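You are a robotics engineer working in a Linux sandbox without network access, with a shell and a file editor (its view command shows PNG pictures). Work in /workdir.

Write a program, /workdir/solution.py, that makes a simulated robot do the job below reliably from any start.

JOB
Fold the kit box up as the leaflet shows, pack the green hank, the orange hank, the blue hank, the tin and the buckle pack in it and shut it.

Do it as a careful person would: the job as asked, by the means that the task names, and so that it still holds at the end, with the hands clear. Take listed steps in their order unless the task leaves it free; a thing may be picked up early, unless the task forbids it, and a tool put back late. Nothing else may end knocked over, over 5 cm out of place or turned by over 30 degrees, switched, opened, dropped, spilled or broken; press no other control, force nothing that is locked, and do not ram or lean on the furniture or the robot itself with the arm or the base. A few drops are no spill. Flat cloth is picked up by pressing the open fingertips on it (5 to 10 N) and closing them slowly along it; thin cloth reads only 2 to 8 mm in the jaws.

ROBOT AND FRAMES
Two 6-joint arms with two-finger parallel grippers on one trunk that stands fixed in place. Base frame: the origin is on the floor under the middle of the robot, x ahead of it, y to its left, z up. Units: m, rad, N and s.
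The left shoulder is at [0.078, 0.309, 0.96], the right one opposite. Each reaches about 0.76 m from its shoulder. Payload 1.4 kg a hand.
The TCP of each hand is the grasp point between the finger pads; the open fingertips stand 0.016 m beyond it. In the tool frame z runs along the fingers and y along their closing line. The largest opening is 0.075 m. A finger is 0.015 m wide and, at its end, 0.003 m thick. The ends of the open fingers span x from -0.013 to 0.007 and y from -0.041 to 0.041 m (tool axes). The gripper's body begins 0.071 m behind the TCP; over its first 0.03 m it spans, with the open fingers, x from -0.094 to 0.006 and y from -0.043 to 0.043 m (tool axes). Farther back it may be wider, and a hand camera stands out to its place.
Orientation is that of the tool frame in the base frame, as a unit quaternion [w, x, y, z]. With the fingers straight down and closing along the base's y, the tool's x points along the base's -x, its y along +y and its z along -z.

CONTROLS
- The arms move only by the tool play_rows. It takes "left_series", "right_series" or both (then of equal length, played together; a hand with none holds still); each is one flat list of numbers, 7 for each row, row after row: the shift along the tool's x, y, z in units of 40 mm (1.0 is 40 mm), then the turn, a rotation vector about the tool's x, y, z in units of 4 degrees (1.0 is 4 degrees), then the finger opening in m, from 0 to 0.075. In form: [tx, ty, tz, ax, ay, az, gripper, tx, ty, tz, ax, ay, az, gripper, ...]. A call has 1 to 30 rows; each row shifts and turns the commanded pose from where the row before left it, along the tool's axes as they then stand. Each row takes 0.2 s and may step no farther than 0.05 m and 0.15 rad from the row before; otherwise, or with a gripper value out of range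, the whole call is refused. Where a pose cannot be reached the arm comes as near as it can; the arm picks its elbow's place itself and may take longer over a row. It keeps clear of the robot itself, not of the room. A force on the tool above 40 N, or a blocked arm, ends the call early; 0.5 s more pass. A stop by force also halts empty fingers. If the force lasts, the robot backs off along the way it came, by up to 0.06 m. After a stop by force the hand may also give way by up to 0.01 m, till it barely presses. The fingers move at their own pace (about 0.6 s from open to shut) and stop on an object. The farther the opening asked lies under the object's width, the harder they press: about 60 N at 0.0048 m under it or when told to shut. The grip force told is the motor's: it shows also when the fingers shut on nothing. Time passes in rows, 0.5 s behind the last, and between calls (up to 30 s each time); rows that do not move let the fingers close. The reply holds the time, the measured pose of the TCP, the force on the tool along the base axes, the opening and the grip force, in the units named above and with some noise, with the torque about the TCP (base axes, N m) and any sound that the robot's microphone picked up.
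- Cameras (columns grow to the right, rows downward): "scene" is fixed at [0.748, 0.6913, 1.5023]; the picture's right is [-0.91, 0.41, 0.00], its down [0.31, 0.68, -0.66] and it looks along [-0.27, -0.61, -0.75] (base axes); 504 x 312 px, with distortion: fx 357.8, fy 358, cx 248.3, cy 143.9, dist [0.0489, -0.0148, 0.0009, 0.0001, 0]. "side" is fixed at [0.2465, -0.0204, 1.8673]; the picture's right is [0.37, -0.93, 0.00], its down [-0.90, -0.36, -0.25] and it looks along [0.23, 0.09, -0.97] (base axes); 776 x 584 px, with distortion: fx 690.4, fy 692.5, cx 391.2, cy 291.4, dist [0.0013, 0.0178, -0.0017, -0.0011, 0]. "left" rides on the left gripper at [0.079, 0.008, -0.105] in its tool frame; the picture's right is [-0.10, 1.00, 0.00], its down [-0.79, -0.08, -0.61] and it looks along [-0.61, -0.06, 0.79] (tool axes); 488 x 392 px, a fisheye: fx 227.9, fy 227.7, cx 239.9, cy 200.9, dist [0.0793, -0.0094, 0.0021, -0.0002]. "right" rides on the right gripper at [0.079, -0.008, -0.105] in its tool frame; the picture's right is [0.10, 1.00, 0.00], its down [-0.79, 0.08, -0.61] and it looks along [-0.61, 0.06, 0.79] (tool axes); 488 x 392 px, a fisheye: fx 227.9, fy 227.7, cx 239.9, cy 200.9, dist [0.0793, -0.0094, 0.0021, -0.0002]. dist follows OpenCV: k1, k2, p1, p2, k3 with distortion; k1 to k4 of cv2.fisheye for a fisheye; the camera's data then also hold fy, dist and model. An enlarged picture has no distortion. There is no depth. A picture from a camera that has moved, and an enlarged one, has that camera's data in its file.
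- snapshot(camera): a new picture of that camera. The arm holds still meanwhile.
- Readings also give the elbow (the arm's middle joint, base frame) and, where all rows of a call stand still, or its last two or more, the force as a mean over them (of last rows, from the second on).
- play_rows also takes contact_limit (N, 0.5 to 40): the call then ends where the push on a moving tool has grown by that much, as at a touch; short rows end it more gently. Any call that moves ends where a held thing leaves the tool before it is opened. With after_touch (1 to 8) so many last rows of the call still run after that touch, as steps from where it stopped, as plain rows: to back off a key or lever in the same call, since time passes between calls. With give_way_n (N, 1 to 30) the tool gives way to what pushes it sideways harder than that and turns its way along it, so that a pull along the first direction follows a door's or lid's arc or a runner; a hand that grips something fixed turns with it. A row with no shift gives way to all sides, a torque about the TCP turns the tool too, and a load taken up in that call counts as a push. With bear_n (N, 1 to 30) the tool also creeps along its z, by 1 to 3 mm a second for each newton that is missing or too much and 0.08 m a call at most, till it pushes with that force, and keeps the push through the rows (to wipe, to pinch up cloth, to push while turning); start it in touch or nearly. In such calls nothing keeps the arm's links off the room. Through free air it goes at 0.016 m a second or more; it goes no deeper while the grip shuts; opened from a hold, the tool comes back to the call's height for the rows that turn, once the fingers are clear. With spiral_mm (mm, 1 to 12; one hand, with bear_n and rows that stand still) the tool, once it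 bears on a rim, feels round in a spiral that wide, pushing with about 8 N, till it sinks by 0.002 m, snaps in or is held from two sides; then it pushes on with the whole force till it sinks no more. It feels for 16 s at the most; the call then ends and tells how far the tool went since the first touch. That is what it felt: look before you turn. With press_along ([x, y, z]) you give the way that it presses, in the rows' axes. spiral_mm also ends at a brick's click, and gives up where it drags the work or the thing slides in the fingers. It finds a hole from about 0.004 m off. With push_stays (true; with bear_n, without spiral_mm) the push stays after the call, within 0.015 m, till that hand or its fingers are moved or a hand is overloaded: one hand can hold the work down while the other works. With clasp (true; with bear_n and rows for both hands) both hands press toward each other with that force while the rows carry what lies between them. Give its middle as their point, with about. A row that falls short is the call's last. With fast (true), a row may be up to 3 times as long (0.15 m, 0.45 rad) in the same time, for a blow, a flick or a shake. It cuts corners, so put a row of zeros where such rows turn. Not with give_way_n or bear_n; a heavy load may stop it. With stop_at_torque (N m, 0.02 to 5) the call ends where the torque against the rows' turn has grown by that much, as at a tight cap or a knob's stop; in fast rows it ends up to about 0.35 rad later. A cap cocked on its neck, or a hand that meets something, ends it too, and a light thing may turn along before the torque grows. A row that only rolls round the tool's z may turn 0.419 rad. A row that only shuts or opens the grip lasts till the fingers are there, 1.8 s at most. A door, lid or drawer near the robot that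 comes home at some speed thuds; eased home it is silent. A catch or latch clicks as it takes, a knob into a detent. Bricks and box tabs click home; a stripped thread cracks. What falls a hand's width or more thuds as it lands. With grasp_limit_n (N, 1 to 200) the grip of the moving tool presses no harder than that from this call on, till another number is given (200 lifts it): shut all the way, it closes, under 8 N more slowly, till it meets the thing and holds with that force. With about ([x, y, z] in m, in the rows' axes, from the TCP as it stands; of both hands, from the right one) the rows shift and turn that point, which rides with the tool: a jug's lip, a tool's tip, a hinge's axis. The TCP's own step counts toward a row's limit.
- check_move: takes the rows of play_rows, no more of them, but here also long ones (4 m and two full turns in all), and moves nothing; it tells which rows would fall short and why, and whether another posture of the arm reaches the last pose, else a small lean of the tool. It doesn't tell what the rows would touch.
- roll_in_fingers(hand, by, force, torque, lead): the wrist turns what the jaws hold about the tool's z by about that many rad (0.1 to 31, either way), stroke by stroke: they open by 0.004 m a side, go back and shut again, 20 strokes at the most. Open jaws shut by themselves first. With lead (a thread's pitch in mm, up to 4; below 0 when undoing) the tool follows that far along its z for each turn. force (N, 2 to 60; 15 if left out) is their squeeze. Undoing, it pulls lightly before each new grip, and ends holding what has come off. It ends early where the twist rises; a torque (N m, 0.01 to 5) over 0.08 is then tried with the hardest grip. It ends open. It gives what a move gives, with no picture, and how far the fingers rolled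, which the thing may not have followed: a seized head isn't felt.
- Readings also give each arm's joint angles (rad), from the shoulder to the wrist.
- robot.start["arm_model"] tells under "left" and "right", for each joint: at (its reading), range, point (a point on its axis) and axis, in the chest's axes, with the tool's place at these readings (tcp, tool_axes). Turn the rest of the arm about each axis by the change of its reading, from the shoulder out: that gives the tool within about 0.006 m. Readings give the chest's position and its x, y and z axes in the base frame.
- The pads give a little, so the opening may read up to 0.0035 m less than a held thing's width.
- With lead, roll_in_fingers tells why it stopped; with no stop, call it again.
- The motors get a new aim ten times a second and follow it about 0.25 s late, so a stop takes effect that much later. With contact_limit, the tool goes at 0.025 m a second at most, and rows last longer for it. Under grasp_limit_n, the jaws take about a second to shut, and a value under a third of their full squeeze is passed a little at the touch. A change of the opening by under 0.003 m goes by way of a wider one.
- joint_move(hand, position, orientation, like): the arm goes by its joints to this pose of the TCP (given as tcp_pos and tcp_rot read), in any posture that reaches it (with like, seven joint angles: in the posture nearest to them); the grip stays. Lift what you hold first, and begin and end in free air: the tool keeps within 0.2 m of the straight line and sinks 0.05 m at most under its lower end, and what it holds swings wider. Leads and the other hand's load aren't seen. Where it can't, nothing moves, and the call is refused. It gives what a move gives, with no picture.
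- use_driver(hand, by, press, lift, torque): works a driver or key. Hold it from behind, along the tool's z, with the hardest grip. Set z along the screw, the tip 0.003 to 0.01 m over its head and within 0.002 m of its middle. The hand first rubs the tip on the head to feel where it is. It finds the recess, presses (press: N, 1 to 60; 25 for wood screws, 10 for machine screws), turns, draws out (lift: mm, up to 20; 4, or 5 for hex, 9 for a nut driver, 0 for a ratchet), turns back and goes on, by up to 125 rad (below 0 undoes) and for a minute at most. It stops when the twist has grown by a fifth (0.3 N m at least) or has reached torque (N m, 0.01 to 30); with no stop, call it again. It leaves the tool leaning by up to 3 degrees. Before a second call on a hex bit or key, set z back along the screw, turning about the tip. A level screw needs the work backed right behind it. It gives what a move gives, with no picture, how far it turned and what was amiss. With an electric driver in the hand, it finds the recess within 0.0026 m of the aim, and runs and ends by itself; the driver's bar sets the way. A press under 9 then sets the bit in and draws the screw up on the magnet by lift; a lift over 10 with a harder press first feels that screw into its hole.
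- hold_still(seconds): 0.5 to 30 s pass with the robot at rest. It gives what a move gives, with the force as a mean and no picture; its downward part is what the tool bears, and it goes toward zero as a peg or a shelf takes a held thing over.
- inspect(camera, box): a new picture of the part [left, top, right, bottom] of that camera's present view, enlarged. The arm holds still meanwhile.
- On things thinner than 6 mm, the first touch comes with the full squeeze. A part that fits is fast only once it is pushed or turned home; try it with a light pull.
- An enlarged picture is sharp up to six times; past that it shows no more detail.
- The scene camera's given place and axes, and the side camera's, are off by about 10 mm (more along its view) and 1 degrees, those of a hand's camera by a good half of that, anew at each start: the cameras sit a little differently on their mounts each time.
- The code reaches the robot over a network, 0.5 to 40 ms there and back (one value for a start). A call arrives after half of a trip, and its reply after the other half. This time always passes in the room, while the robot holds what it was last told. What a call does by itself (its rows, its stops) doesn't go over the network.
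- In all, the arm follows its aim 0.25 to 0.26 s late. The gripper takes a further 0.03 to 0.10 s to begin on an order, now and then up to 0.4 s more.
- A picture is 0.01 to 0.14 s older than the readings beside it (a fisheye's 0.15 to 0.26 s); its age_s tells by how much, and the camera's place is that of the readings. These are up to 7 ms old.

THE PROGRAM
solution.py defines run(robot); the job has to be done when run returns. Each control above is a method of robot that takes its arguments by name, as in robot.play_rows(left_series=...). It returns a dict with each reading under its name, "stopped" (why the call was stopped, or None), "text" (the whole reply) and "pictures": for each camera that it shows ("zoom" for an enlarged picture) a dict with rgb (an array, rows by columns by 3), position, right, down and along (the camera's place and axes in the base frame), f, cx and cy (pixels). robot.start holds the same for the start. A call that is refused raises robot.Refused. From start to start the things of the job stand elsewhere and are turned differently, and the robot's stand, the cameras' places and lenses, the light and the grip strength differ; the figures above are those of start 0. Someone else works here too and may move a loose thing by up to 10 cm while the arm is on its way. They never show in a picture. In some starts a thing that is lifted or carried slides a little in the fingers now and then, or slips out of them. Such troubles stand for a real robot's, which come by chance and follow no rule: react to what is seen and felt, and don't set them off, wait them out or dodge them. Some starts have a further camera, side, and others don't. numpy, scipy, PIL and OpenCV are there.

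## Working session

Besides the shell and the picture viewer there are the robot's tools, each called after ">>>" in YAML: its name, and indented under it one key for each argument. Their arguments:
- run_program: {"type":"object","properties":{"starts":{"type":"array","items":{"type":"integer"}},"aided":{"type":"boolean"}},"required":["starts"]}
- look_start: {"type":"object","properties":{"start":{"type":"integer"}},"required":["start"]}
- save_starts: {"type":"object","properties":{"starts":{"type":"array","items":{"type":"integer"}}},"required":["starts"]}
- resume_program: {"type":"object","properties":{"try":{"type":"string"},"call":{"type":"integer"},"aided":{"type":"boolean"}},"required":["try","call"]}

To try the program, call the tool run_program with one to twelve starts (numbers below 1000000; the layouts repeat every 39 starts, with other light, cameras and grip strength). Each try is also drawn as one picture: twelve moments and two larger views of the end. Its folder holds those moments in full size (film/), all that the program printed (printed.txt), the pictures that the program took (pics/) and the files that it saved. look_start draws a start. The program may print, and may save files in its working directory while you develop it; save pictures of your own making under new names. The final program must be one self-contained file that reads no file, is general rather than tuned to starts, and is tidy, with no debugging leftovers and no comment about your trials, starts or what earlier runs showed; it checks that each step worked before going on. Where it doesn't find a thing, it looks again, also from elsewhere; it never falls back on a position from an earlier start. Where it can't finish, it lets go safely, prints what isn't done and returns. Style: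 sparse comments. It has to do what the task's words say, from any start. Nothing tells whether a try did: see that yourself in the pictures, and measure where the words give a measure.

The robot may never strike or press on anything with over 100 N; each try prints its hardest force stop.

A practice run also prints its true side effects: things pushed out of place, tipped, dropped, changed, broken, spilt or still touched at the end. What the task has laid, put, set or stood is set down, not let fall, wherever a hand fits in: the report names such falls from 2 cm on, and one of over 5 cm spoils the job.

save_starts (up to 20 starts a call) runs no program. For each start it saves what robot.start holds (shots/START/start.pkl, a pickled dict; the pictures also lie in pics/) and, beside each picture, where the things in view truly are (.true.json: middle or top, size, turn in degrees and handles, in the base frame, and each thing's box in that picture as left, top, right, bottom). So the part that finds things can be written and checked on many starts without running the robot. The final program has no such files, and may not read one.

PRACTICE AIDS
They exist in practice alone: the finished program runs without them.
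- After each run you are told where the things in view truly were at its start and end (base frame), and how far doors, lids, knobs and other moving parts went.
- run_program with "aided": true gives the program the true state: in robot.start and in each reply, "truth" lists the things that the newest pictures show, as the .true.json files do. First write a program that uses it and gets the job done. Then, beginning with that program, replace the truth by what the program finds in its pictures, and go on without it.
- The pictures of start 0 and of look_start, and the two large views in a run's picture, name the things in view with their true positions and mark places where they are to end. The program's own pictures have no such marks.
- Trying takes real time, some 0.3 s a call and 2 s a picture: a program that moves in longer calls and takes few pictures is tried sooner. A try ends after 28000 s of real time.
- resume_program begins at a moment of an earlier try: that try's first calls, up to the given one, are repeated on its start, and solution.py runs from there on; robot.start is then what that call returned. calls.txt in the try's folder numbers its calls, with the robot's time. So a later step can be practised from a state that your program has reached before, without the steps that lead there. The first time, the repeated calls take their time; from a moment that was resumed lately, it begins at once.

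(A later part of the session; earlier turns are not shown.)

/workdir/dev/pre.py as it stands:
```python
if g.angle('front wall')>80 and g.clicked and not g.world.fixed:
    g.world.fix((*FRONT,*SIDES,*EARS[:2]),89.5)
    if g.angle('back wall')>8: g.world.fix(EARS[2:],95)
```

>>> run_program:
  starts: [1044,1045,1046,1048,1049,1050,1051,1052]

```text
start 1044: the program ran to its end; ended at 751 s after 575 calls; force stops 1, the hardest at 40 N; side effects: none; picture: runs/107_start1044/film.png
truly, at the start (base frame, m): kit box middle [0.362, -0.04, 0.741], turned -28.0 degrees; green hank middle [0.265, -0.401, 0.75], turned -77.0 degrees; kit box inside top [0.362, -0.039, 0.743], turned -28.0 degrees; orange hank middle [0.342, -0.331, 0.75], turned -72.0 degrees; blue hank middle [0.278, 0.292, 0.75], turned 102.0 degrees; tin middle [0.586, -0.256, 0.749], turned -19.0 degrees; buckle pack middle [0.426, 0.337, 0.749], turned -18.0 degrees; kit box left back ear middle [0.3, 0.115, 0.741], turned to 0.0 degrees (shut 90.0, open 0.0); kit box back wall middle [0.413, 0.055, 0.741], turned to -0.0 degrees (shut 90.0, open 0.0); kit box right front ear middle [0.423, -0.196, 0.741], turned to -0.0 degrees (shut 90.0, open 0.0); kit box left side middle [0.249, 0.02, 0.741], turned to 0.0 degrees (shut 90.0, open 0.0); kit box left lid wing middle [0.36, 0.204, 0.741], turned to 0.0 degrees (shut 90.0, open 0.0); kit box inner wall middle [0.282, -0.188, 0.741], turned to -0.0 degrees (shut 90.0, open 0.0); kit box wall top middle [0.296, -0.162, 0.741], turned to -0.0 degrees (shut 90.0, open 0.0); kit box lid middle [0.462, 0.146, 0.741], turned to 0.0 degrees (shut 90.0, open 0.0); kit box front wall middle [0.31, -0.136, 0.741], turned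 to -0.0 degrees (shut 90.0, open 0.0)
truly, at the end (base frame, m): kit box middle [0.421, -0.058, 0.741], turned -1.0 degrees; green hank middle [0.347, -0.057, 0.753], turned 92.0 degrees; kit box inside top [0.421, -0.056, 0.743], turned -1.0 degrees; orange hank middle [0.389, -0.056, 0.753], turned -89.0 degrees; blue hank middle [0.424, -0.05, 0.753], turned 88.0 degrees; tin middle [0.473, -0.08, 0.752], turned 68.0 degrees; buckle pack middle [0.474, -0.025, 0.752], turned -92.0 degrees; kit box wall top middle [0.419, -0.136, 0.795], turned to 86.5 degrees (shut 90.0, open 0.0); kit box left front ear middle [0.346, -0.134, 0.768], turned to 89.6 degrees (shut 90.0, open 0.0); kit box front wall middle [0.419, -0.139, 0.768], turned to 89.5 degrees (shut 90.0, open 0.0); kit box inner wall middle [0.419, -0.132, 0.769], turned to 92.7 degrees (shut 90.0, open 0.0); kit box lid flap middle [0.419, -0.128, 0.766], turned to 85.1 degrees (shut 90.0, open 0.0); kit box right front ear middle [0.491, -0.138, 0.768], turned to 89.6 degrees (shut 90.0, open 0.0); cord end fuser plug middle [0.28, 0.603, 0.83], turned 180.0 degrees; kit box lid middle [0.421, -0.05, 0.791], turned to 94.7 degrees (shut 90.0, open 0.0); kit box left side middle [0.319, -0.055, 0.768], turned to 89.8 degrees (shut 90.0, open 0.0)
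truly, parts that move: kit box left back ear turns from 90 (shut) to 0 (open) degrees: 0 at the start, -70.5 to 172 on the way, 89.5 at the end; kit box back wall turns from 90 (shut) to 0 (open) degrees: -0 at the start, -1 to 90.6 on the way, 87.8 at the end; kit box right front ear turns from 90 (shut) to 0 (open) degrees: -0 at the start, -27.9 to 172 on the way, 89.6 at the end; kit box left side turns from 90 (shut) to 0 (open) degrees: 0 at the start, 0 to 158.5 on the way, 89.8 at the end; kit box left lid wing turns from 90 (shut) to 0 (open) degrees: 0 at the start, 0 to 172 on the way, 90.1 at the end; kit box inner wall turns from 90 (shut) to 0 (open) degrees: -0 at the start, -0 to 123 on the way, 92.7 at the end; kit box wall top turns from 90 (shut) to 0 (open) degrees: -0 at the start, -0 to 88 on the way, 86.5 at the end; kit box lid turns from 90 (shut) to 0 (open) degrees: 0 at the start, -5.7 to 94.7 on the way, 94.7 at the end
The box is folded, packed and shut.

start 1045: the program ran to its end; ended at 1358 s after 1453 calls; force stops 0; side effects: none; picture: runs/107_start1045/film.png
truly, at the start (base frame, m): kit box middle [0.352, -0.062, 0.741], turned -13.0 degrees; green hank middle [0.413, -0.416, 0.75], turned -146.0 degrees; kit box inside top [0.352, -0.06, 0.743], turned -13.0 degrees; orange hank middle [0.27, -0.388, 0.75], turned 87.0 degrees; blue hank middle [0.292, 0.337, 0.75], turned -120.0 degrees; tin middle [0.366, -0.313, 0.749], turned -27.0 degrees; buckle pack middle [0.591, 0.269, 0.749], turned 92.0 degrees; kit box inner wall middle [0.315, -0.225, 0.741], turned to -0.0 degrees (shut 90.0, open 0.0); kit box wall top middle [0.321, -0.197, 0.741], turned to -0.0 degrees (shut 90.0, open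 0.0); kit box front wall middle [0.328, -0.168, 0.741], turned to -0.0 degrees (shut 90.0, open 0.0); kit box right front ear middle [0.453, -0.195, 0.741], turned to -0.0 degrees (shut 90.0, open 0.0); kit box left back ear middle [0.251, 0.071, 0.741], turned to 0.0 degrees (shut 90.0, open 0.0); kit box left front ear middle [0.203, -0.139, 0.741], turned to -0.0 degrees (shut 90.0, open 0.0); kit box left side middle [0.227, -0.034, 0.741], turned to 0.0 degrees (shut 90.0, open 0.0); kit box back wall middle [0.376, 0.044, 0.741], turned to -0.0 degrees (shut 90.0, open 0.0); kit box left lid wing middle [0.285, 0.173, 0.741], turned to 0.0 degrees (shut 90.0, open 0.0)
truly, at the end (base frame, m): kit box middle [0.386, -0.063, 0.741], turned 7.0 degrees; green hank middle [0.321, -0.065, 0.753], turned -84.0 degrees; kit box inside top [0.386, -0.061, 0.743], turned 7.0 degrees; orange hank middle [0.27, -0.388, 0.75], turned 87.0 degrees; blue hank middle [0.359, -0.058, 0.753], turned 98.0 degrees; tin middle [0.442, -0.079, 0.752], turned 40.0 degrees; buckle pack middle [0.433, -0.025, 0.752], turned 96.0 degrees; kit box lid flap middle [0.354, 0.219, 0.825], turned to 57.1 degrees (shut 90.0, open 0.0); kit box wall top middle [0.395, -0.141, 0.795], turned to 88.2 degrees (shut 90.0, open 0.0); kit box lid middle [0.363, 0.141, 0.781], turned to -1.6 degrees (shut 90.0, open 0.0); kit box left lid wing middle [0.267, 0.127, 0.802], turned to 90.9 degrees (shut 90.0, open 0.0); kit box left front ear middle [0.323, -0.149, 0.768], turned to 89.6 degrees (shut 90.0, open 0.0); kit box right lid wing middle [0.458, 0.149, 0.802], turned to 95.9 degrees (shut 90.0, open 0.0); kit box front wall middle [0.396, -0.144, 0.768], turned to 89.5 degrees (shut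 90.0, open 0.0); kit box inner wall middle [0.395, -0.137, 0.769], turned to 91.0 degrees (shut 90.0, open 0.0); cord end fuser plug middle [0.23, 0.553, 0.83], turned 180.0 degrees
truly, parts that move: kit box inner wall turns from 90 (shut) to 0 (open) degrees: -0 at the start, -0 to 124.2 on the way, 91 at the end; kit box wall top turns from 90 (shut) to 0 (open) degrees: -0 at the start, -0 to 89.4 on the way, 88.2 at the end; kit box front wall turns from 90 (shut) to 0 (open) degrees: -0 at the start, -1.5 to 92.2 on the way, 89.5 at the end; kit box right front ear turns from 90 (shut) to 0 (open) degrees: -0 at the start, -30.6 to 94 on the way, 89.6 at the end; kit box left back ear turns from 90 (shut) to 0 (open) degrees: 0 at the start, -73.6 to 172 on the way, 94.7 at the end; kit box left front ear turns from 90 (shut) to 0 (open) degrees: -0 at the start, -73.6 to 172 on the way, 89.6 at the end; kit box left side turns from 90 (shut) to 0 (open) degrees: 0 at the start, 0 to 159.5 on the way, 89.1 at the end; kit box back wall turns from 90 (shut) to 0 (open) degrees: -0 at the start, -0.7 to 18.9 on the way, 18.9 at the end
Not done: pack the things, shut the lid (could not pack the things).

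start 1046: the program ran to its end; ended at 755 s after 535 calls; force stops 1, the hardest at 40 N; side effects: none; picture: runs/107_start1046/film.png
truly, at the start (base frame, m): kit box middle [0.503, 0.058, 0.741], turned -178.0 degrees; green hank middle [0.45, -0.37, 0.75], turned -122.0 degrees; kit box inside top [0.503, 0.056, 0.743], turned -178.0 degrees; orange hank middle [0.549, -0.488, 0.75], turned 168.0 degrees; blue hank middle [0.374, 0.252, 0.75], turned -97.0 degrees; tin middle [0.591, -0.414, 0.749], turned 74.0 degrees; buckle pack middle [0.643, 0.319, 0.749], turned 69.0 degrees; cord end fuser plug middle [0.43, 0.553, 0.83], turned 180.0 degrees; kit box right lid wing middle [0.394, -0.161, 0.741], turned to 0.0 degrees (shut 90.0, open 0.0); cord end fuser cord middle [0.429, 0.641, 0.76]; kit box lid flap middle [0.515, -0.251, 0.741], turned to 0.0 degrees (shut 90.0, open 0.0); kit box lid middle [0.511, -0.153, 0.741], turned to 0.0 degrees (shut 90.0, open 0.0); kit box right back ear middle [0.379, -0.054, 0.741], turned to 0.0 degrees (shut 90.0, open 0.0); kit box back wall middle [0.507, -0.05, 0.741], turned to -0.0 degrees (shut 90.0, open 0.0); cord end fuser middle [0.35, 0.8, 0.813], turned 180.0 degrees; kit box inner wall middle [0.497, 0.226, 0.741], turned to -0.0 degrees (shut 90.0, open 0.0)
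truly, at the end (base frame, m): kit box middle [0.452, 0.051, 0.741], turned -176.0 degrees; kit box inside top [0.452, 0.05, 0.743], turned -176.0 degrees; orange hank middle [0.473, 0.047, 0.753], turned -88.0 degrees; blue hank middle [0.509, 0.055, 0.753], turned -85.0 degrees; tin middle [0.393, 0.08, 0.752], turned 168.0 degrees; buckle pack middle [0.4, 0.013, 0.752], turned -85.0 degrees; kit box wall top middle [0.447, 0.13, 0.795], turned to 86.1 degrees (shut 90.0, open 0.0); kit box right front ear middle [0.375, 0.125, 0.768], turned to 89.6 degrees (shut 90.0, open 0.0); kit box front wall middle [0.446, 0.133, 0.768], turned to 89.5 degrees (shut 90.0, open 0.0); kit box inner wall middle [0.447, 0.126, 0.769], turned to 93.1 degrees (shut 90.0, open 0.0); kit box lid flap middle [0.447, 0.121, 0.766], turned to 85.1 degrees (shut 90.0, open 0.0); kit box left front ear middle [0.519, 0.135, 0.768], turned to 89.6 degrees (shut 90.0, open 0.0); kit box right side middle [0.351, 0.044, 0.768], turned to 89.7 degrees (shut 90.0, open 0.0); kit box right lid wing middle [0.356, 0.04, 0.771], turned to 90.1 degrees (shut 90.0, open 0.0); kit box right back ear middle [0.385, -0.032, 0.768], turned to 89.7 degrees (shut 90.0, open 0.0); kit box lid middle [0.453, 0.044, 0.791], turned to 94.7 degrees (shut 90.0, open 0.0)
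truly, parts that move: kit box right lid wing turns from 90 (shut) to 0 (open) degrees: 0 at the start, 0 to 172 on the way, 90.1 at the end; kit box lid flap turns from 90 (shut) to 0 (open) degrees: 0 at the start, 0 to 122.2 on the way, 85.1 at the end; kit box lid turns from 90 (shut) to 0 (open) degrees: 0 at the start, -6 to 94.7 on the way, 94.7 at the end; kit box right back ear turns from 90 (shut) to 0 (open) degrees: 0 at the start, -70.6 to 172 on the way, 89.7 at the end; kit box back wall turns from 90 (shut) to 0 (open) degrees: -0 at the start, -0.7 to 90.6 on the way, 87.8 at the end; kit box inner wall turns from 90 (shut) to 0 (open) degrees: -0 at the start, -0.1 to 122.7 on the way, 93.1 at the end; kit box right front ear turns from 90 (shut) to 0 (open) degrees: -0 at the start, -70.6 to 172 on the way, 89.6 at the end; kit box wall top turns from 90 (shut) to 0 (open) degrees: -0 at the start, -0 to 88.5 on the way, 86.1 at the end
The box is folded, packed and shut.

start 1048: the program ran to its end; ended at 737 s after 533 calls; force stops 0; side effects: none; picture: runs/107_start1048/film.png
truly, at the start (base frame, m): kit box middle [0.402, -0.013, 0.741], turned 18.0 degrees; green hank middle [0.406, -0.353, 0.75], turned 84.0 degrees; kit box inside top [0.402, -0.011, 0.743], turned 18.0 degrees; orange hank middle [0.463, -0.339, 0.75], turned 89.0 degrees; blue hank middle [0.371, 0.389, 0.75], turned -153.0 degrees; tin middle [0.667, -0.325, 0.749], turned 50.0 degrees; buckle pack middle [0.462, 0.328, 0.749], turned 93.0 degrees; kit box back wall middle [0.369, 0.09, 0.741], turned to -0.0 degrees (shut 90.0, open 0.0); kit box left front ear middle [0.314, -0.155, 0.741], turned to -0.0 degrees (shut 90.0,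 open 0.0); kit box left back ear middle [0.248, 0.05, 0.741], turned to 0.0 degrees (shut 90.0, open 0.0); kit box wall top middle [0.445, -0.144, 0.741], turned to -0.0 degrees (shut 90.0, open 0.0); kit box lid middle [0.337, 0.188, 0.741], turned to -0.0 degrees (shut 90.0, open 0.0); kit box inner wall middle [0.454, -0.172, 0.741], turned to -0.0 degrees (shut 90.0, open 0.0); kit box front wall middle [0.436, -0.116, 0.741], turned to -0.0 degrees (shut 90.0, open 0.0); kit box left lid wing middle [0.225, 0.155, 0.741], turned to 0.0 degrees (shut 90.0, open 0.0); kit box left side middle [0.281, -0.052, 0.741], turned to 0.0 degrees (shut 90.0, open 0.0)
truly, at the end (base frame, m): kit box middle [0.418, -0.061, 0.741], turned -2.0 degrees; green hank middle [0.349, -0.057, 0.753], turned -90.0 degrees; kit box inside top [0.418, -0.059, 0.743], turned -2.0 degrees; orange hank middle [0.378, -0.052, 0.753], turned 92.0 degrees; blue hank middle [0.422, -0.051, 0.753], turned 83.0 degrees; tin middle [0.47, -0.091, 0.752], turned 135.0 degrees; buckle pack middle [0.469, -0.027, 0.752], turned 0.0 degrees; kit box wall top middle [0.415, -0.14, 0.795], turned to 85.8 degrees (shut 90.0, open 0.0); kit box left front ear middle [0.343, -0.137, 0.768], turned to 89.6 degrees (shut 90.0, open 0.0); kit box front wall middle [0.415, -0.143, 0.768], turned to 89.5 degrees (shut 90.0, open 0.0); kit box inner wall middle [0.415, -0.136, 0.769], turned to 93.4 degrees (shut 90.0, open 0.0); kit box lid flap middle [0.415, -0.131, 0.766], turned to 85.1 degrees (shut 90.0, open 0.0); kit box right front ear middle [0.487, -0.142, 0.768], turned to 89.6 degrees (shut 90.0, open 0.0); cord end fuser plug middle [0.33, 0.603, 0.83], turned 180.0 degrees; kit box lid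 middle [0.418, -0.054, 0.791], turned to 94.7 degrees (shut 90.0, open 0.0); kit box left side middle [0.316, -0.057, 0.768], turned to 89.7 degrees (shut 90.0, open 0.0)
truly, parts that move: kit box back wall turns from 90 (shut) to 0 (open) degrees: -0 at the start, -2.1 to 90.6 on the way, 87.8 at the end; kit box left front ear turns from 90 (shut) to 0 (open) degrees: -0 at the start, -70.4 to 172 on the way, 89.6 at the end; kit box left back ear turns from 90 (shut) to 0 (open) degrees: 0 at the start, -70.3 to 172 on the way, 89.7 at the end; kit box wall top turns from 90 (shut) to 0 (open) degrees: -0 at the start, -0 to 88.3 on the way, 85.8 at the end; kit box lid turns from 90 (shut) to 0 (open) degrees: -0 at the start, -4.9 to 94.7 on the way, 94.7 at the end; kit box inner wall turns from 90 (shut) to 0 (open) degrees: -0 at the start, -0 to 124.1 on the way, 93.4 at the end; kit box front wall turns from 90 (shut) to 0 (open) degrees: -0 at the start, -1.9 to 90.7 on the way, 89.5 at the end; kit box left lid wing turns from 90 (shut) to 0 (open) degrees: 0 at the start, 0 to 172 on the way, 90.9 at the end
The box is folded, packed and shut.

start 1049: the program ran to its end; ended at 762 s after 538 calls; force stops 0; side effects: none; picture: runs/107_start1049/film.png
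truly, at the start (base frame, m): kit box middle [0.361, 0.077, 0.741], turned -14.0 degrees; green hank middle [0.258, -0.269, 0.75], turned 75.0 degrees; kit box inside top [0.362, 0.078, 0.743], turned -14.0 degrees; orange hank middle [0.402, -0.293, 0.75], turned -85.0 degrees; blue hank middle [0.278, 0.45, 0.75], turned 140.0 degrees; tin middle [0.472, -0.211, 0.749], turned -13.0 degrees; buckle pack middle [0.371, 0.48, 0.749], turned -42.0 degrees; kit box inner wall middle [0.32, -0.086, 0.741], turned to -0.0 degrees (shut 90.0, open 0.0); kit box wall top middle [0.327, -0.057, 0.741], turned to -0.0 degrees (shut 90.0, open 0.0); kit box front wall middle [0.335, -0.028, 0.741], turned to -0.0 degrees (shut 90.0, open 0.0); kit box right front ear middle [0.459, -0.059, 0.741], turned to -0.0 degrees (shut 90.0, open 0.0); kit box left front ear middle [0.211, 0.004, 0.741], turned to -0.0 degrees (shut 90.0, open 0.0); kit box left back ear middle [0.263, 0.212, 0.741], turned to 0.0 degrees (shut 90.0, open 0.0); kit box left side middle [0.237, 0.108, 0.741], turned to 0.0 degrees (shut 90.0, open 0.0); kit box back wall middle [0.388, 0.182, 0.741], turned to -0.0 degrees (shut 90.0, open 0.0); kit box right side middle [0.485, 0.045, 0.741], turned to 0.0 degrees (shut 90.0, open 0.0)
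truly, at the end (base frame, m): kit box middle [0.412, -0.067, 0.741], turned 4.0 degrees; green hank middle [0.343, -0.068, 0.753], turned 97.0 degrees; kit box inside top [0.412, -0.065, 0.743], turned 4.0 degrees; orange hank middle [0.378, -0.066, 0.753], turned -80.0 degrees; blue hank middle [0.412, -0.062, 0.753], turned 94.0 degrees; tin middle [0.467, -0.085, 0.752], turned 112.0 degrees; buckle pack middle [0.461, -0.029, 0.752], turned 94.0 degrees; kit box wall top middle [0.418, -0.145, 0.795], turned to 87.6 degrees (shut 90.0, open 0.0); kit box left front ear middle [0.346, -0.151, 0.768], turned to 89.6 degrees (shut 90.0, open 0.0); kit box front wall middle [0.418, -0.149, 0.768], turned to 89.5 degrees (shut 90.0, open 0.0); kit box inner wall middle [0.418, -0.142, 0.769], turned to 91.6 degrees (shut 90.0, open 0.0); kit box lid flap middle [0.418, -0.137, 0.766], turned to 85.1 degrees (shut 90.0, open 0.0); kit box right front ear middle [0.49, -0.14, 0.768], turned to 89.6 degrees (shut 90.0, open 0.0); kit box left side middle [0.311, -0.075, 0.768], turned to 89.7 degrees (shut 90.0, open 0.0); kit box left lid wing middle [0.315, -0.07, 0.771], turned to 90.2 degrees (shut 90.0, open 0.0); kit box lid middle [0.412, -0.06, 0.791], turned to 94.7 degrees (shut 90.0, open 0.0)
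truly, parts that move: kit box inner wall turns from 90 (shut) to 0 (open) degrees: -0 at the start, -0 to 122.2 on the way, 91.6 at the end; kit box wall top turns from 90 (shut) to 0 (open) degrees: -0 at the start, -0 to 88.9 on the way, 87.6 at the end; kit box front wall turns from 90 (shut) to 0 (open) degrees: -0 at the start, -2 to 90.5 on the way, 89.5 at the end; kit box right front ear turns from 90 (shut) to 0 (open) degrees: -0 at the start, -27.8 to 172 on the way, 89.6 at the end; kit box left front ear turns from 90 (shut) to 0 (open) degrees: -0 at the start, -26.6 to 172 on the way, 89.6 at the end; kit box left back ear turns from 90 (shut) to 0 (open) degrees: 0 at the start, -26.9 to 172 on the way, 89.6 at the end; kit box left side turns from 90 (shut) to 0 (open) degrees: 0 at the start, 0 to 147.6 on the way, 89.7 at the end; kit box back wall turns from 90 (shut) to 0 (open) degrees: -0 at the start, -0.6 to 90.6 on the way, 87.8 at the end
The box is folded, packed and shut.

start 1050: the program ran to its end; ended at 720 s after 591 calls; force stops 2, the hardest at 50 N; side effects: none; picture: runs/107_start1050/film.png
truly, at the start (base frame, m): kit box middle [0.485, 0.112, 0.741], turned 144.0 degrees; green hank middle [0.313, -0.373, 0.75], turned 164.0 degrees; kit box inside top [0.484, 0.111, 0.743], turned 144.0 degrees; orange hank middle [0.327, -0.281, 0.75], turned -55.0 degrees; blue hank middle [0.352, 0.331, 0.75], turned -174.0 degrees; tin middle [0.512, -0.319, 0.749], turned 2.0 degrees; buckle pack middle [0.499, 0.42, 0.749], turned -85.0 degrees; kit box right side middle [0.381, 0.188, 0.741], turned to 0.0 degrees (shut 90.0, open 0.0); kit box lid flap middle [0.302, -0.138, 0.741], turned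 to 0.0 degrees (shut 90.0, open 0.0); kit box right back ear middle [0.318, 0.101, 0.741], turned to 0.0 degrees (shut 90.0, open 0.0); kit box lid middle [0.36, -0.058, 0.741], turned to 0.0 degrees (shut 90.0, open 0.0); kit box left lid wing middle [0.453, -0.13, 0.741], turned to 0.0 degrees (shut 90.0, open 0.0); kit box right front ear middle [0.445, 0.275, 0.741], turned to -0.0 degrees (shut 90.0, open 0.0); kit box back wall middle [0.421, 0.025, 0.741], turned to -0.0 degrees (shut 90.0, open 0.0); kit box right lid wing middle [0.263, 0.008, 0.741], turned to 0.0 degrees (shut 90.0, open 0.0); kit box left back ear middle [0.524, -0.05, 0.741], turned to 0.0 degrees (shut 90.0, open 0.0)
truly, at the end (base frame, m): kit box middle [0.386, 0.061, 0.742], turned -174.0 degrees; green hank middle [0.313, -0.373, 0.75], turned 164.0 degrees; kit box inside top [0.386, 0.059, 0.743], turned -174.0 degrees; orange hank middle [0.297, -0.298, 0.75], turned -40.0 degrees; blue hank middle [0.352, 0.331, 0.75], turned -174.0 degrees; tin middle [0.512, -0.319, 0.749], turned 2.0 degrees; buckle pack middle [0.499, 0.42, 0.749], turned -85.0 degrees; kit box wall top middle [0.378, 0.139, 0.795], turned to 86.9 degrees (shut 90.0, open 0.0); kit box front wall middle [0.377, 0.142, 0.768], turned to 89.5 degrees (shut 90.0, open 0.0); kit box inner wall middle [0.378, 0.135, 0.769], turned to 92.3 degrees (shut 90.0, open 0.0); kit box lid flap middle [0.417, -0.247, 0.742], turned to 0.6 degrees (shut 90.0, open 0.0); kit box right lid wing middle [0.291, -0.165, 0.742], turned to 0.9 degrees (shut 90.0, open 0.0); kit box left front ear middle [0.45, 0.146, 0.768], turned to 89.6 degrees (shut 90.0, open 0.0); kit box lid middle [0.407, -0.149, 0.741], turned to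 0.1 degrees (shut 90.0, open 0.0); kit box right side middle [0.285, 0.051, 0.768], turned to 91.1 degrees (shut 90.0, open 0.0); cord end fuser plug middle [0.33, 0.603, 0.83], turned 180.0 degrees
truly, parts that move: kit box right side turns from 90 (shut) to 0 (open) degrees: 0 at the start, 0 to 158.3 on the way, 91.1 at the end; kit box lid flap turns from 90 (shut) to 0 (open) degrees: 0 at the start, 0 to 0.6 on the way, 0.6 at the end; kit box right back ear turns from 90 (shut) to 0 (open) degrees: 0 at the start, -65.6 to 172 on the way, 95.5 at the end; kit box lid turns from 90 (shut) to 0 (open) degrees: 0 at the start, -0.3 to 3 on the way, 0.1 at the end; kit box left lid wing turns from 90 (shut) to 0 (open) degrees: 0 at the start, 0 to 4.6 on the way, 4.1 at the end; kit box right front ear turns from 90 (shut) to 0 (open) degrees: -0 at the start, -70 to 98.2 on the way, 89.6 at the end; kit box back wall turns from 90 (shut) to 0 (open) degrees: -0 at the start, -3.9 to 2.6 on the way, -0.1 at the end; kit box right lid wing turns from 90 (shut) to 0 (open) degrees: 0 at the start, 0 to 0.9 on the way, 0.9 at the end
Not done: fold the wings and the flap, pack the things, shut the lid (could not raise the left wing).

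start 1051: the program ran to its end; ended at 849 s after 612 calls; force stops 2, the hardest at 40 N; side effects: none; picture: runs/107_start1051/film.png
truly, at the start (base frame, m): kit box middle [0.303, 0.04, 0.741], turned -12.0 degrees; green hank middle [0.458, -0.256, 0.75], turned -77.0 degrees; kit box inside top [0.304, 0.042, 0.743], turned -12.0 degrees; orange hank middle [0.222, -0.251, 0.75], turned -154.0 degrees; blue hank middle [0.337, 0.492, 0.75], turned 89.0 degrees; tin middle [0.348, -0.305, 0.749], turned -19.0 degrees; buckle pack middle [0.496, 0.39, 0.749], turned -66.0 degrees; kit box back wall middle [0.326, 0.146, 0.741], turned to -0.0 degrees (shut 90.0, open 0.0); kit box lid middle [0.347, 0.247, 0.741], turned to 0.0 degrees (shut 90.0, open 0.0); kit box right lid wing middle [0.463, 0.225, 0.741], turned to 0.0 degrees (shut 90.0, open 0.0); kit box right back ear middle [0.451, 0.118, 0.741], turned to 0.0 degrees (shut 90.0, open 0.0); kit box left lid wing middle [0.233, 0.274, 0.741], turned to 0.0 degrees (shut 90.0, open 0.0); kit box left back ear middle [0.201, 0.172, 0.741], turned to 0.0 degrees (shut 90.0, open 0.0); kit box lid flap middle [0.368, 0.343, 0.741], turned to 0.0 degrees (shut 90.0, open 0.0); kit box wall top middle [0.275, -0.095, 0.741], turned to -0.0 degrees (shut 90.0, open 0.0); kit box front wall middle [0.281, -0.066, 0.741], turned to -0.0 degrees (shut 90.0, open 0.0)
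truly, at the end (base frame, m): kit box middle [0.393, -0.017, 0.741], turned 6.0 degrees; green hank middle [0.329, -0.024, 0.753], turned 100.0 degrees; kit box inside top [0.393, -0.016, 0.743], turned 6.0 degrees; orange hank middle [0.356, -0.012, 0.753], turned -80.0 degrees; blue hank middle [0.395, -0.006, 0.753], turned -88.0 degrees; tin middle [0.449, -0.039, 0.752], turned 78.0 degrees; buckle pack middle [0.44, 0.016, 0.752], turned -84.0 degrees; kit box wall top middle [0.401, -0.096, 0.795], turned to 86.4 degrees (shut 90.0, open 0.0); kit box left front ear middle [0.33, -0.103, 0.768], turned to 89.6 degrees (shut 90.0, open 0.0); kit box front wall middle [0.401, -0.099, 0.768], turned to 89.5 degrees (shut 90.0, open 0.0); kit box inner wall middle [0.401, -0.092, 0.769], turned to 92.8 degrees (shut 90.0, open 0.0); kit box lid flap middle [0.4, -0.087, 0.766], turned to 85.1 degrees (shut 90.0, open 0.0); kit box back wall middle [0.384, 0.065, 0.768], turned to 87.8 degrees (shut 90.0, open 0.0); kit box left back ear middle [0.313, 0.053, 0.768], turned to 89.5 degrees (shut 90.0, open 0.0); kit box right back ear middle [0.457, 0.068, 0.768], turned to 89.6 degrees (shut 90.0, open 0.0); kit box left side middle [0.292, -0.028, 0.768], turned to 90.8 degrees (shut 90.0, open 0.0)
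truly, parts that move: kit box back wall turns from 90 (shut) to 0 (open) degrees: -0 at the start, -2.4 to 90.6 on the way, 87.8 at the end; kit box lid turns from 90 (shut) to 0 (open) degrees: 0 at the start, -11.7 to 94.7 on the way, 94.7 at the end; kit box right lid wing turns from 90 (shut) to 0 (open) degrees: 0 at the start, 0 to 172 on the way, 94.8 at the end; kit box right back ear turns from 90 (shut) to 0 (open) degrees: 0 at the start, -61 to 172 on the way, 89.6 at the end; kit box left lid wing turns from 90 (shut) to 0 (open) degrees: 0 at the start, 0 to 172 on the way, 90.2 at the end; kit box left back ear turns from 90 (shut) to 0 (open) degrees: 0 at the start, -71.5 to 172 on the way, 89.5 at the end; kit box lid flap turns from 90 (shut) to 0 (open) degrees: 0 at the start, 0 to 115.2 on the way, 85.1 at the end; kit box wall top turns from 90 (shut) to 0 (open) degrees: -0 at the start, -0 to 88.3 on the way, 86.4 at the end
The box is folded, packed and shut.

start 1052: the program ran to its end; ended at 756 s after 548 calls; force stops 1, the hardest at 40 N; side effects: none; picture: runs/107_start1052/film.png
truly, at the start (base frame, m): kit box middle [0.445, -0.008, 0.741], turned -4.0 degrees; green hank middle [0.448, -0.325, 0.75], turned -172.0 degrees; kit box inside top [0.445, -0.006, 0.743], turned -4.0 degrees; orange hank middle [0.683, -0.328, 0.75], turned 61.0 degrees; blue hank middle [0.402, 0.437, 0.75], turned 55.0 degrees; tin middle [0.578, -0.303, 0.749], turned -73.0 degrees; buckle pack middle [0.69, 0.313, 0.749], turned 32.0 degrees; kit box inner wall middle [0.434, -0.175, 0.741], turned to -0.0 degrees (shut 90.0, open 0.0); kit box left front ear middle [0.31, -0.107, 0.741], turned to -0.0 degrees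 (shut 90.0, open 0.0); kit box wall top middle [0.436, -0.146, 0.741], turned to -0.0 degrees (shut 90.0, open 0.0); kit box front wall middle [0.438, -0.116, 0.741], turned to -0.0 degrees (shut 90.0, open 0.0); kit box left back ear middle [0.325, 0.108, 0.741], turned to 0.0 degrees (shut 90.0, open 0.0); kit box left side middle [0.317, 0.0, 0.741], turned to 0.0 degrees (shut 90.0, open 0.0); kit box left lid wing middle [0.342, 0.214, 0.741], turned to 0.0 degrees (shut 90.0, open 0.0); kit box right front ear middle [0.566, -0.124, 0.741], turned to -0.0 degrees (shut 90.0, open 0.0); kit box back wall middle [0.452, 0.1, 0.741], turned to -0.0 degrees (shut 90.0, open 0.0)
truly, at the end (base frame, m): kit box middle [0.409, -0.049, 0.741], turned 5.0 degrees; green hank middle [0.343, -0.05, 0.753], turned -85.0 degrees; kit box inside top [0.409, -0.048, 0.743], turned 5.0 degrees; orange hank middle [0.38, -0.055, 0.753], turned 97.0 degrees; blue hank middle [0.414, -0.045, 0.753], turned -89.0 degrees; tin middle [0.464, -0.071, 0.752], turned 21.0 degrees; buckle pack middle [0.466, -0.01, 0.752], turned 6.0 degrees; kit box wall top middle [0.416, -0.127, 0.795], turned to 86.7 degrees (shut 90.0, open 0.0); kit box left front ear middle [0.344, -0.134, 0.768], turned to 89.6 degrees (shut 90.0, open 0.0); kit box front wall middle [0.416, -0.131, 0.768], turned to 89.5 degrees (shut 90.0, open 0.0); kit box inner wall middle [0.416, -0.124, 0.769], turned to 92.5 degrees (shut 90.0, open 0.0); kit box lid flap middle [0.415, -0.119, 0.766], turned to 85.1 degrees (shut 90.0, open 0.0); kit box right front ear middle [0.488, -0.121, 0.768], turned to 89.6 degrees (shut 90.0, open 0.0); cord end fuser plug middle [0.33, 0.603, 0.83], turned 180.0 degrees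; kit box left side middle [0.308, -0.059, 0.768], turned to 89.7 degrees (shut 90.0, open 0.0); kit box left lid wing middle [0.312, -0.054, 0.771], turned to 90.2 degrees (shut 90.0, open 0.0)
truly, parts that move: kit box inner wall turns from 90 (shut) to 0 (open) degrees: -0 at the start, -0 to 122.6 on the way, 92.5 at the end; kit box left front ear turns from 90 (shut) to 0 (open) degrees: -0 at the start, -76.3 to 172 on the way, 89.6 at the end; kit box wall top turns from 90 (shut) to 0 (open) degrees: -0 at the start, -0 to 88.1 on the way, 86.7 at the end; kit box front wall turns from 90 (shut) to 0 (open) degrees: -0 at the start, -2.3 to 90.6 on the way, 89.5 at the end; kit box left back ear turns from 90 (shut) to 0 (open) degrees: 0 at the start, -76.6 to 172 on the way, 89.7 at the end; kit box left side turns from 90 (shut) to 0 (open) degrees: 0 at the start, 0 to 161.9 on the way, 89.7 at the end; kit box left lid wing turns from 90 (shut) to 0 (open) degrees: 0 at the start, 0 to 171.4 on the way, 90.2 at the end; kit box right front ear turns from 90 (shut) to 0 (open) degrees: -0 at the start, -31.6 to 172 on the way, 89.6 at the end
The box is folded, packed and shut.
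```

View /workdir/runs/107_start1045/film.png

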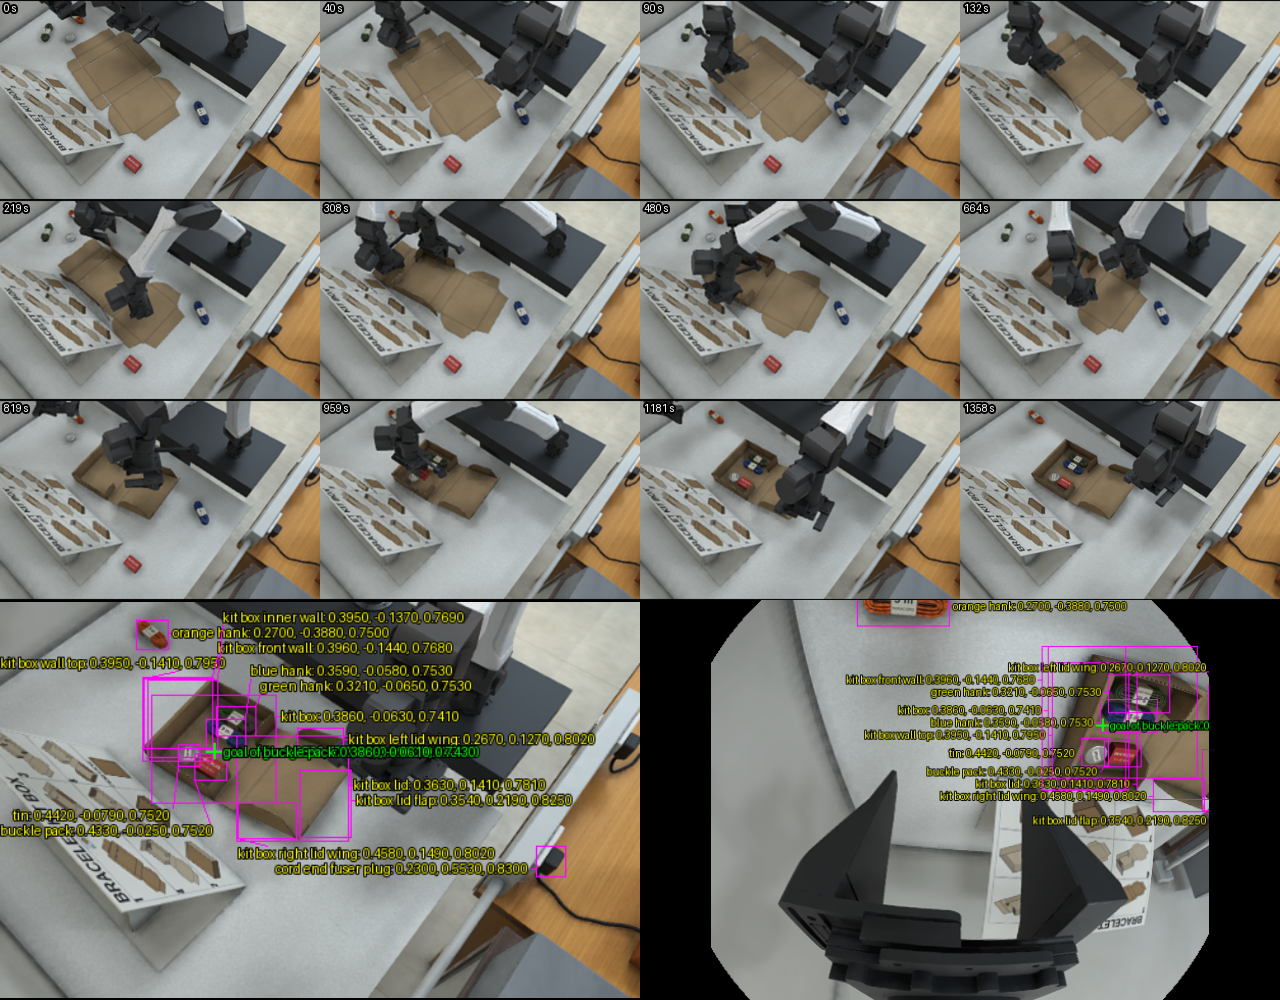

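View /workdir/runs/107_start1050/film.png

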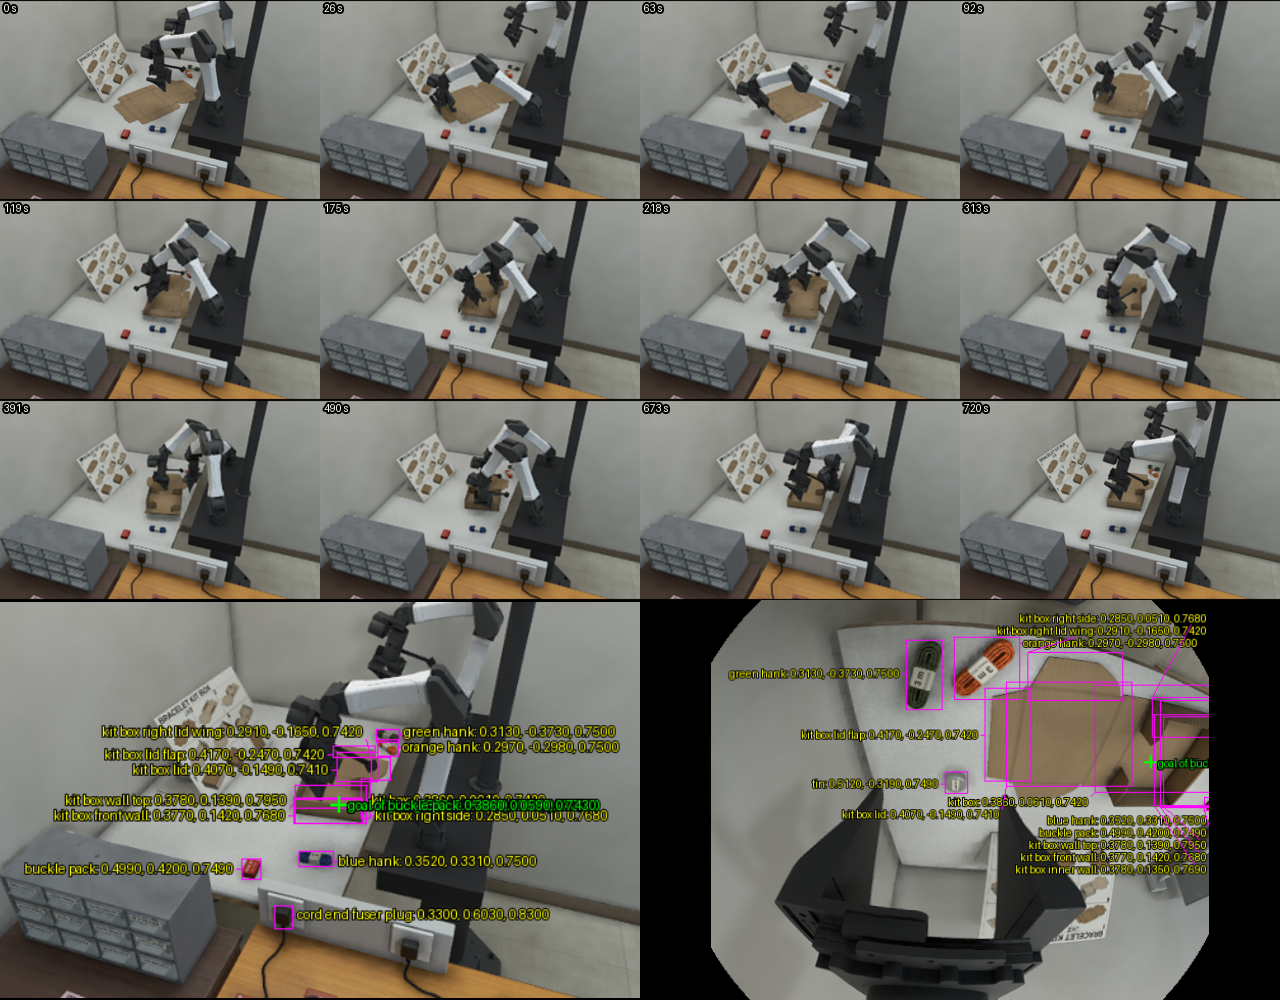

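```bash
cd /workdir; ls runs/107_start1045 runs/107_start1045/film; ls runs/107_start1045/pics | wc -l; cat dev/fullrun.py; cat dev/res.py; cat dev/d1.py; cat dev/dry.py | head -80
```

```text
runs/107_start1045:
calls.txt
film
film.png
pics
printed.txt
solution.py

runs/107_start1045/film:
00_0s.png
01_40s.png
02_90s.png
03_132s.png
04_219s.png
05_308s.png
06_480s.png
07_664s.png
08_819s.png
09_959s.png
10_1181s.png
11_1358s.png
1118
exec(open('/workdir/dev/h.py').read())
def run(robot):
    attempt(Dev(Count(robot,0)),*STEPS)
exec(open('/workdir/dev/h.py').read())
NEXT={'bent':2,'side':2,'ear':3,'lifted':4,'tray':5,'wing':5,'flap':5,'raised':6,'hank':6,'tin':6,'pack':6,'packed':7}
def run(robot):
    import re
    st=os.getcwd().split('start')[-1].split('_')[0].split('/')[0]; t=robot.start['t']; best=None
    for f in glob.glob(f'/workdir/runs/*_start{st}/log.txt'):
        for m in re.finditer(r'^keep KEEP (.*) t ([\d.]+) call (\d+)',open(f).read(),re.M):
            e=(abs(float(m[2])-t),-NEXT.get(m[1].split()[-1],0),f.split('/')[-2],m[1],int(m[3]))
            best=min(best or e,e)
    log('resume',best); g=resume(robot,best[2]+'/',Dev,best[4])
    if os.path.exists('/workdir/dev/pre.py'): exec(open('/workdir/dev/pre.py').read(),{**globals(),'g':g})
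    k=-best[1]; last=int(open('/workdir/LAST').read()) if os.path.exists('/workdir/LAST') else 8
    attempt(g,*STEPS[k:max(last,k+1)])
import sys
exec(open('/workdir/dev/fake.py').read())
for n in map(int,sys.argv[1:]):
    LOG=open('/tmp/dry/%d.log'%n,'w')
    t=time.time(); g=fake(n); res='ok'
    try:
        for f in (g.survey,g.bend_inner_wall,g.raise_sides,g.fold_ears,g.close_front,g.fold_lid,g.pack,g.shut,g.leave): f()
    except Trouble as e: res='FAILED '+str(e)
    LOG.close(); L=open('/tmp/dry/%d.log'%n).read()
    print(n,res,'home',(g.home*[1e3,1e3,57.3]).round(),'t %.0f'%g.reply['t'],'cpu %.0f'%(time.time()-t),sorted(set(l[8:] for l in L.split('\n') if l.startswith('TROUBLE'))),flush=True)
import sys,os
exec(open('/workdir/solution.py').read()); exec(open('/workdir/dev/mock.py').read())
os.makedirs('/tmp/dry',exist_ok=True); os.chdir('/tmp/dry')
World.fit=lambda *a,**k:100; World.see_fingertips=lambda *a:None; full=lambda g,t,*a:state(g,t); show=peek=spy=zoomhand=lambda *a,**k:None
if len(sys.argv)>2:
    def resume(robot,run,cls,n=0):
        d,x,P,mod=pickle.load(open(glob.glob(f'/workdir/runs/{run}*/st/{sys.argv[2]}.pkl')[0],'rb'))
        g=cls(Count(robot,n)); g.__dict__.update(d); g.world.x,g.world.P=x,P; robot.g=g
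        for h in HANDS: robot.pose[h]=g.arms[h].fk(g.sent(h))
        return g
m=Mock(int(sys.argv[1])); t=time.time(); run(m); print('t',m.t,'calls',m.n,'cpu',time.time()-t)
```

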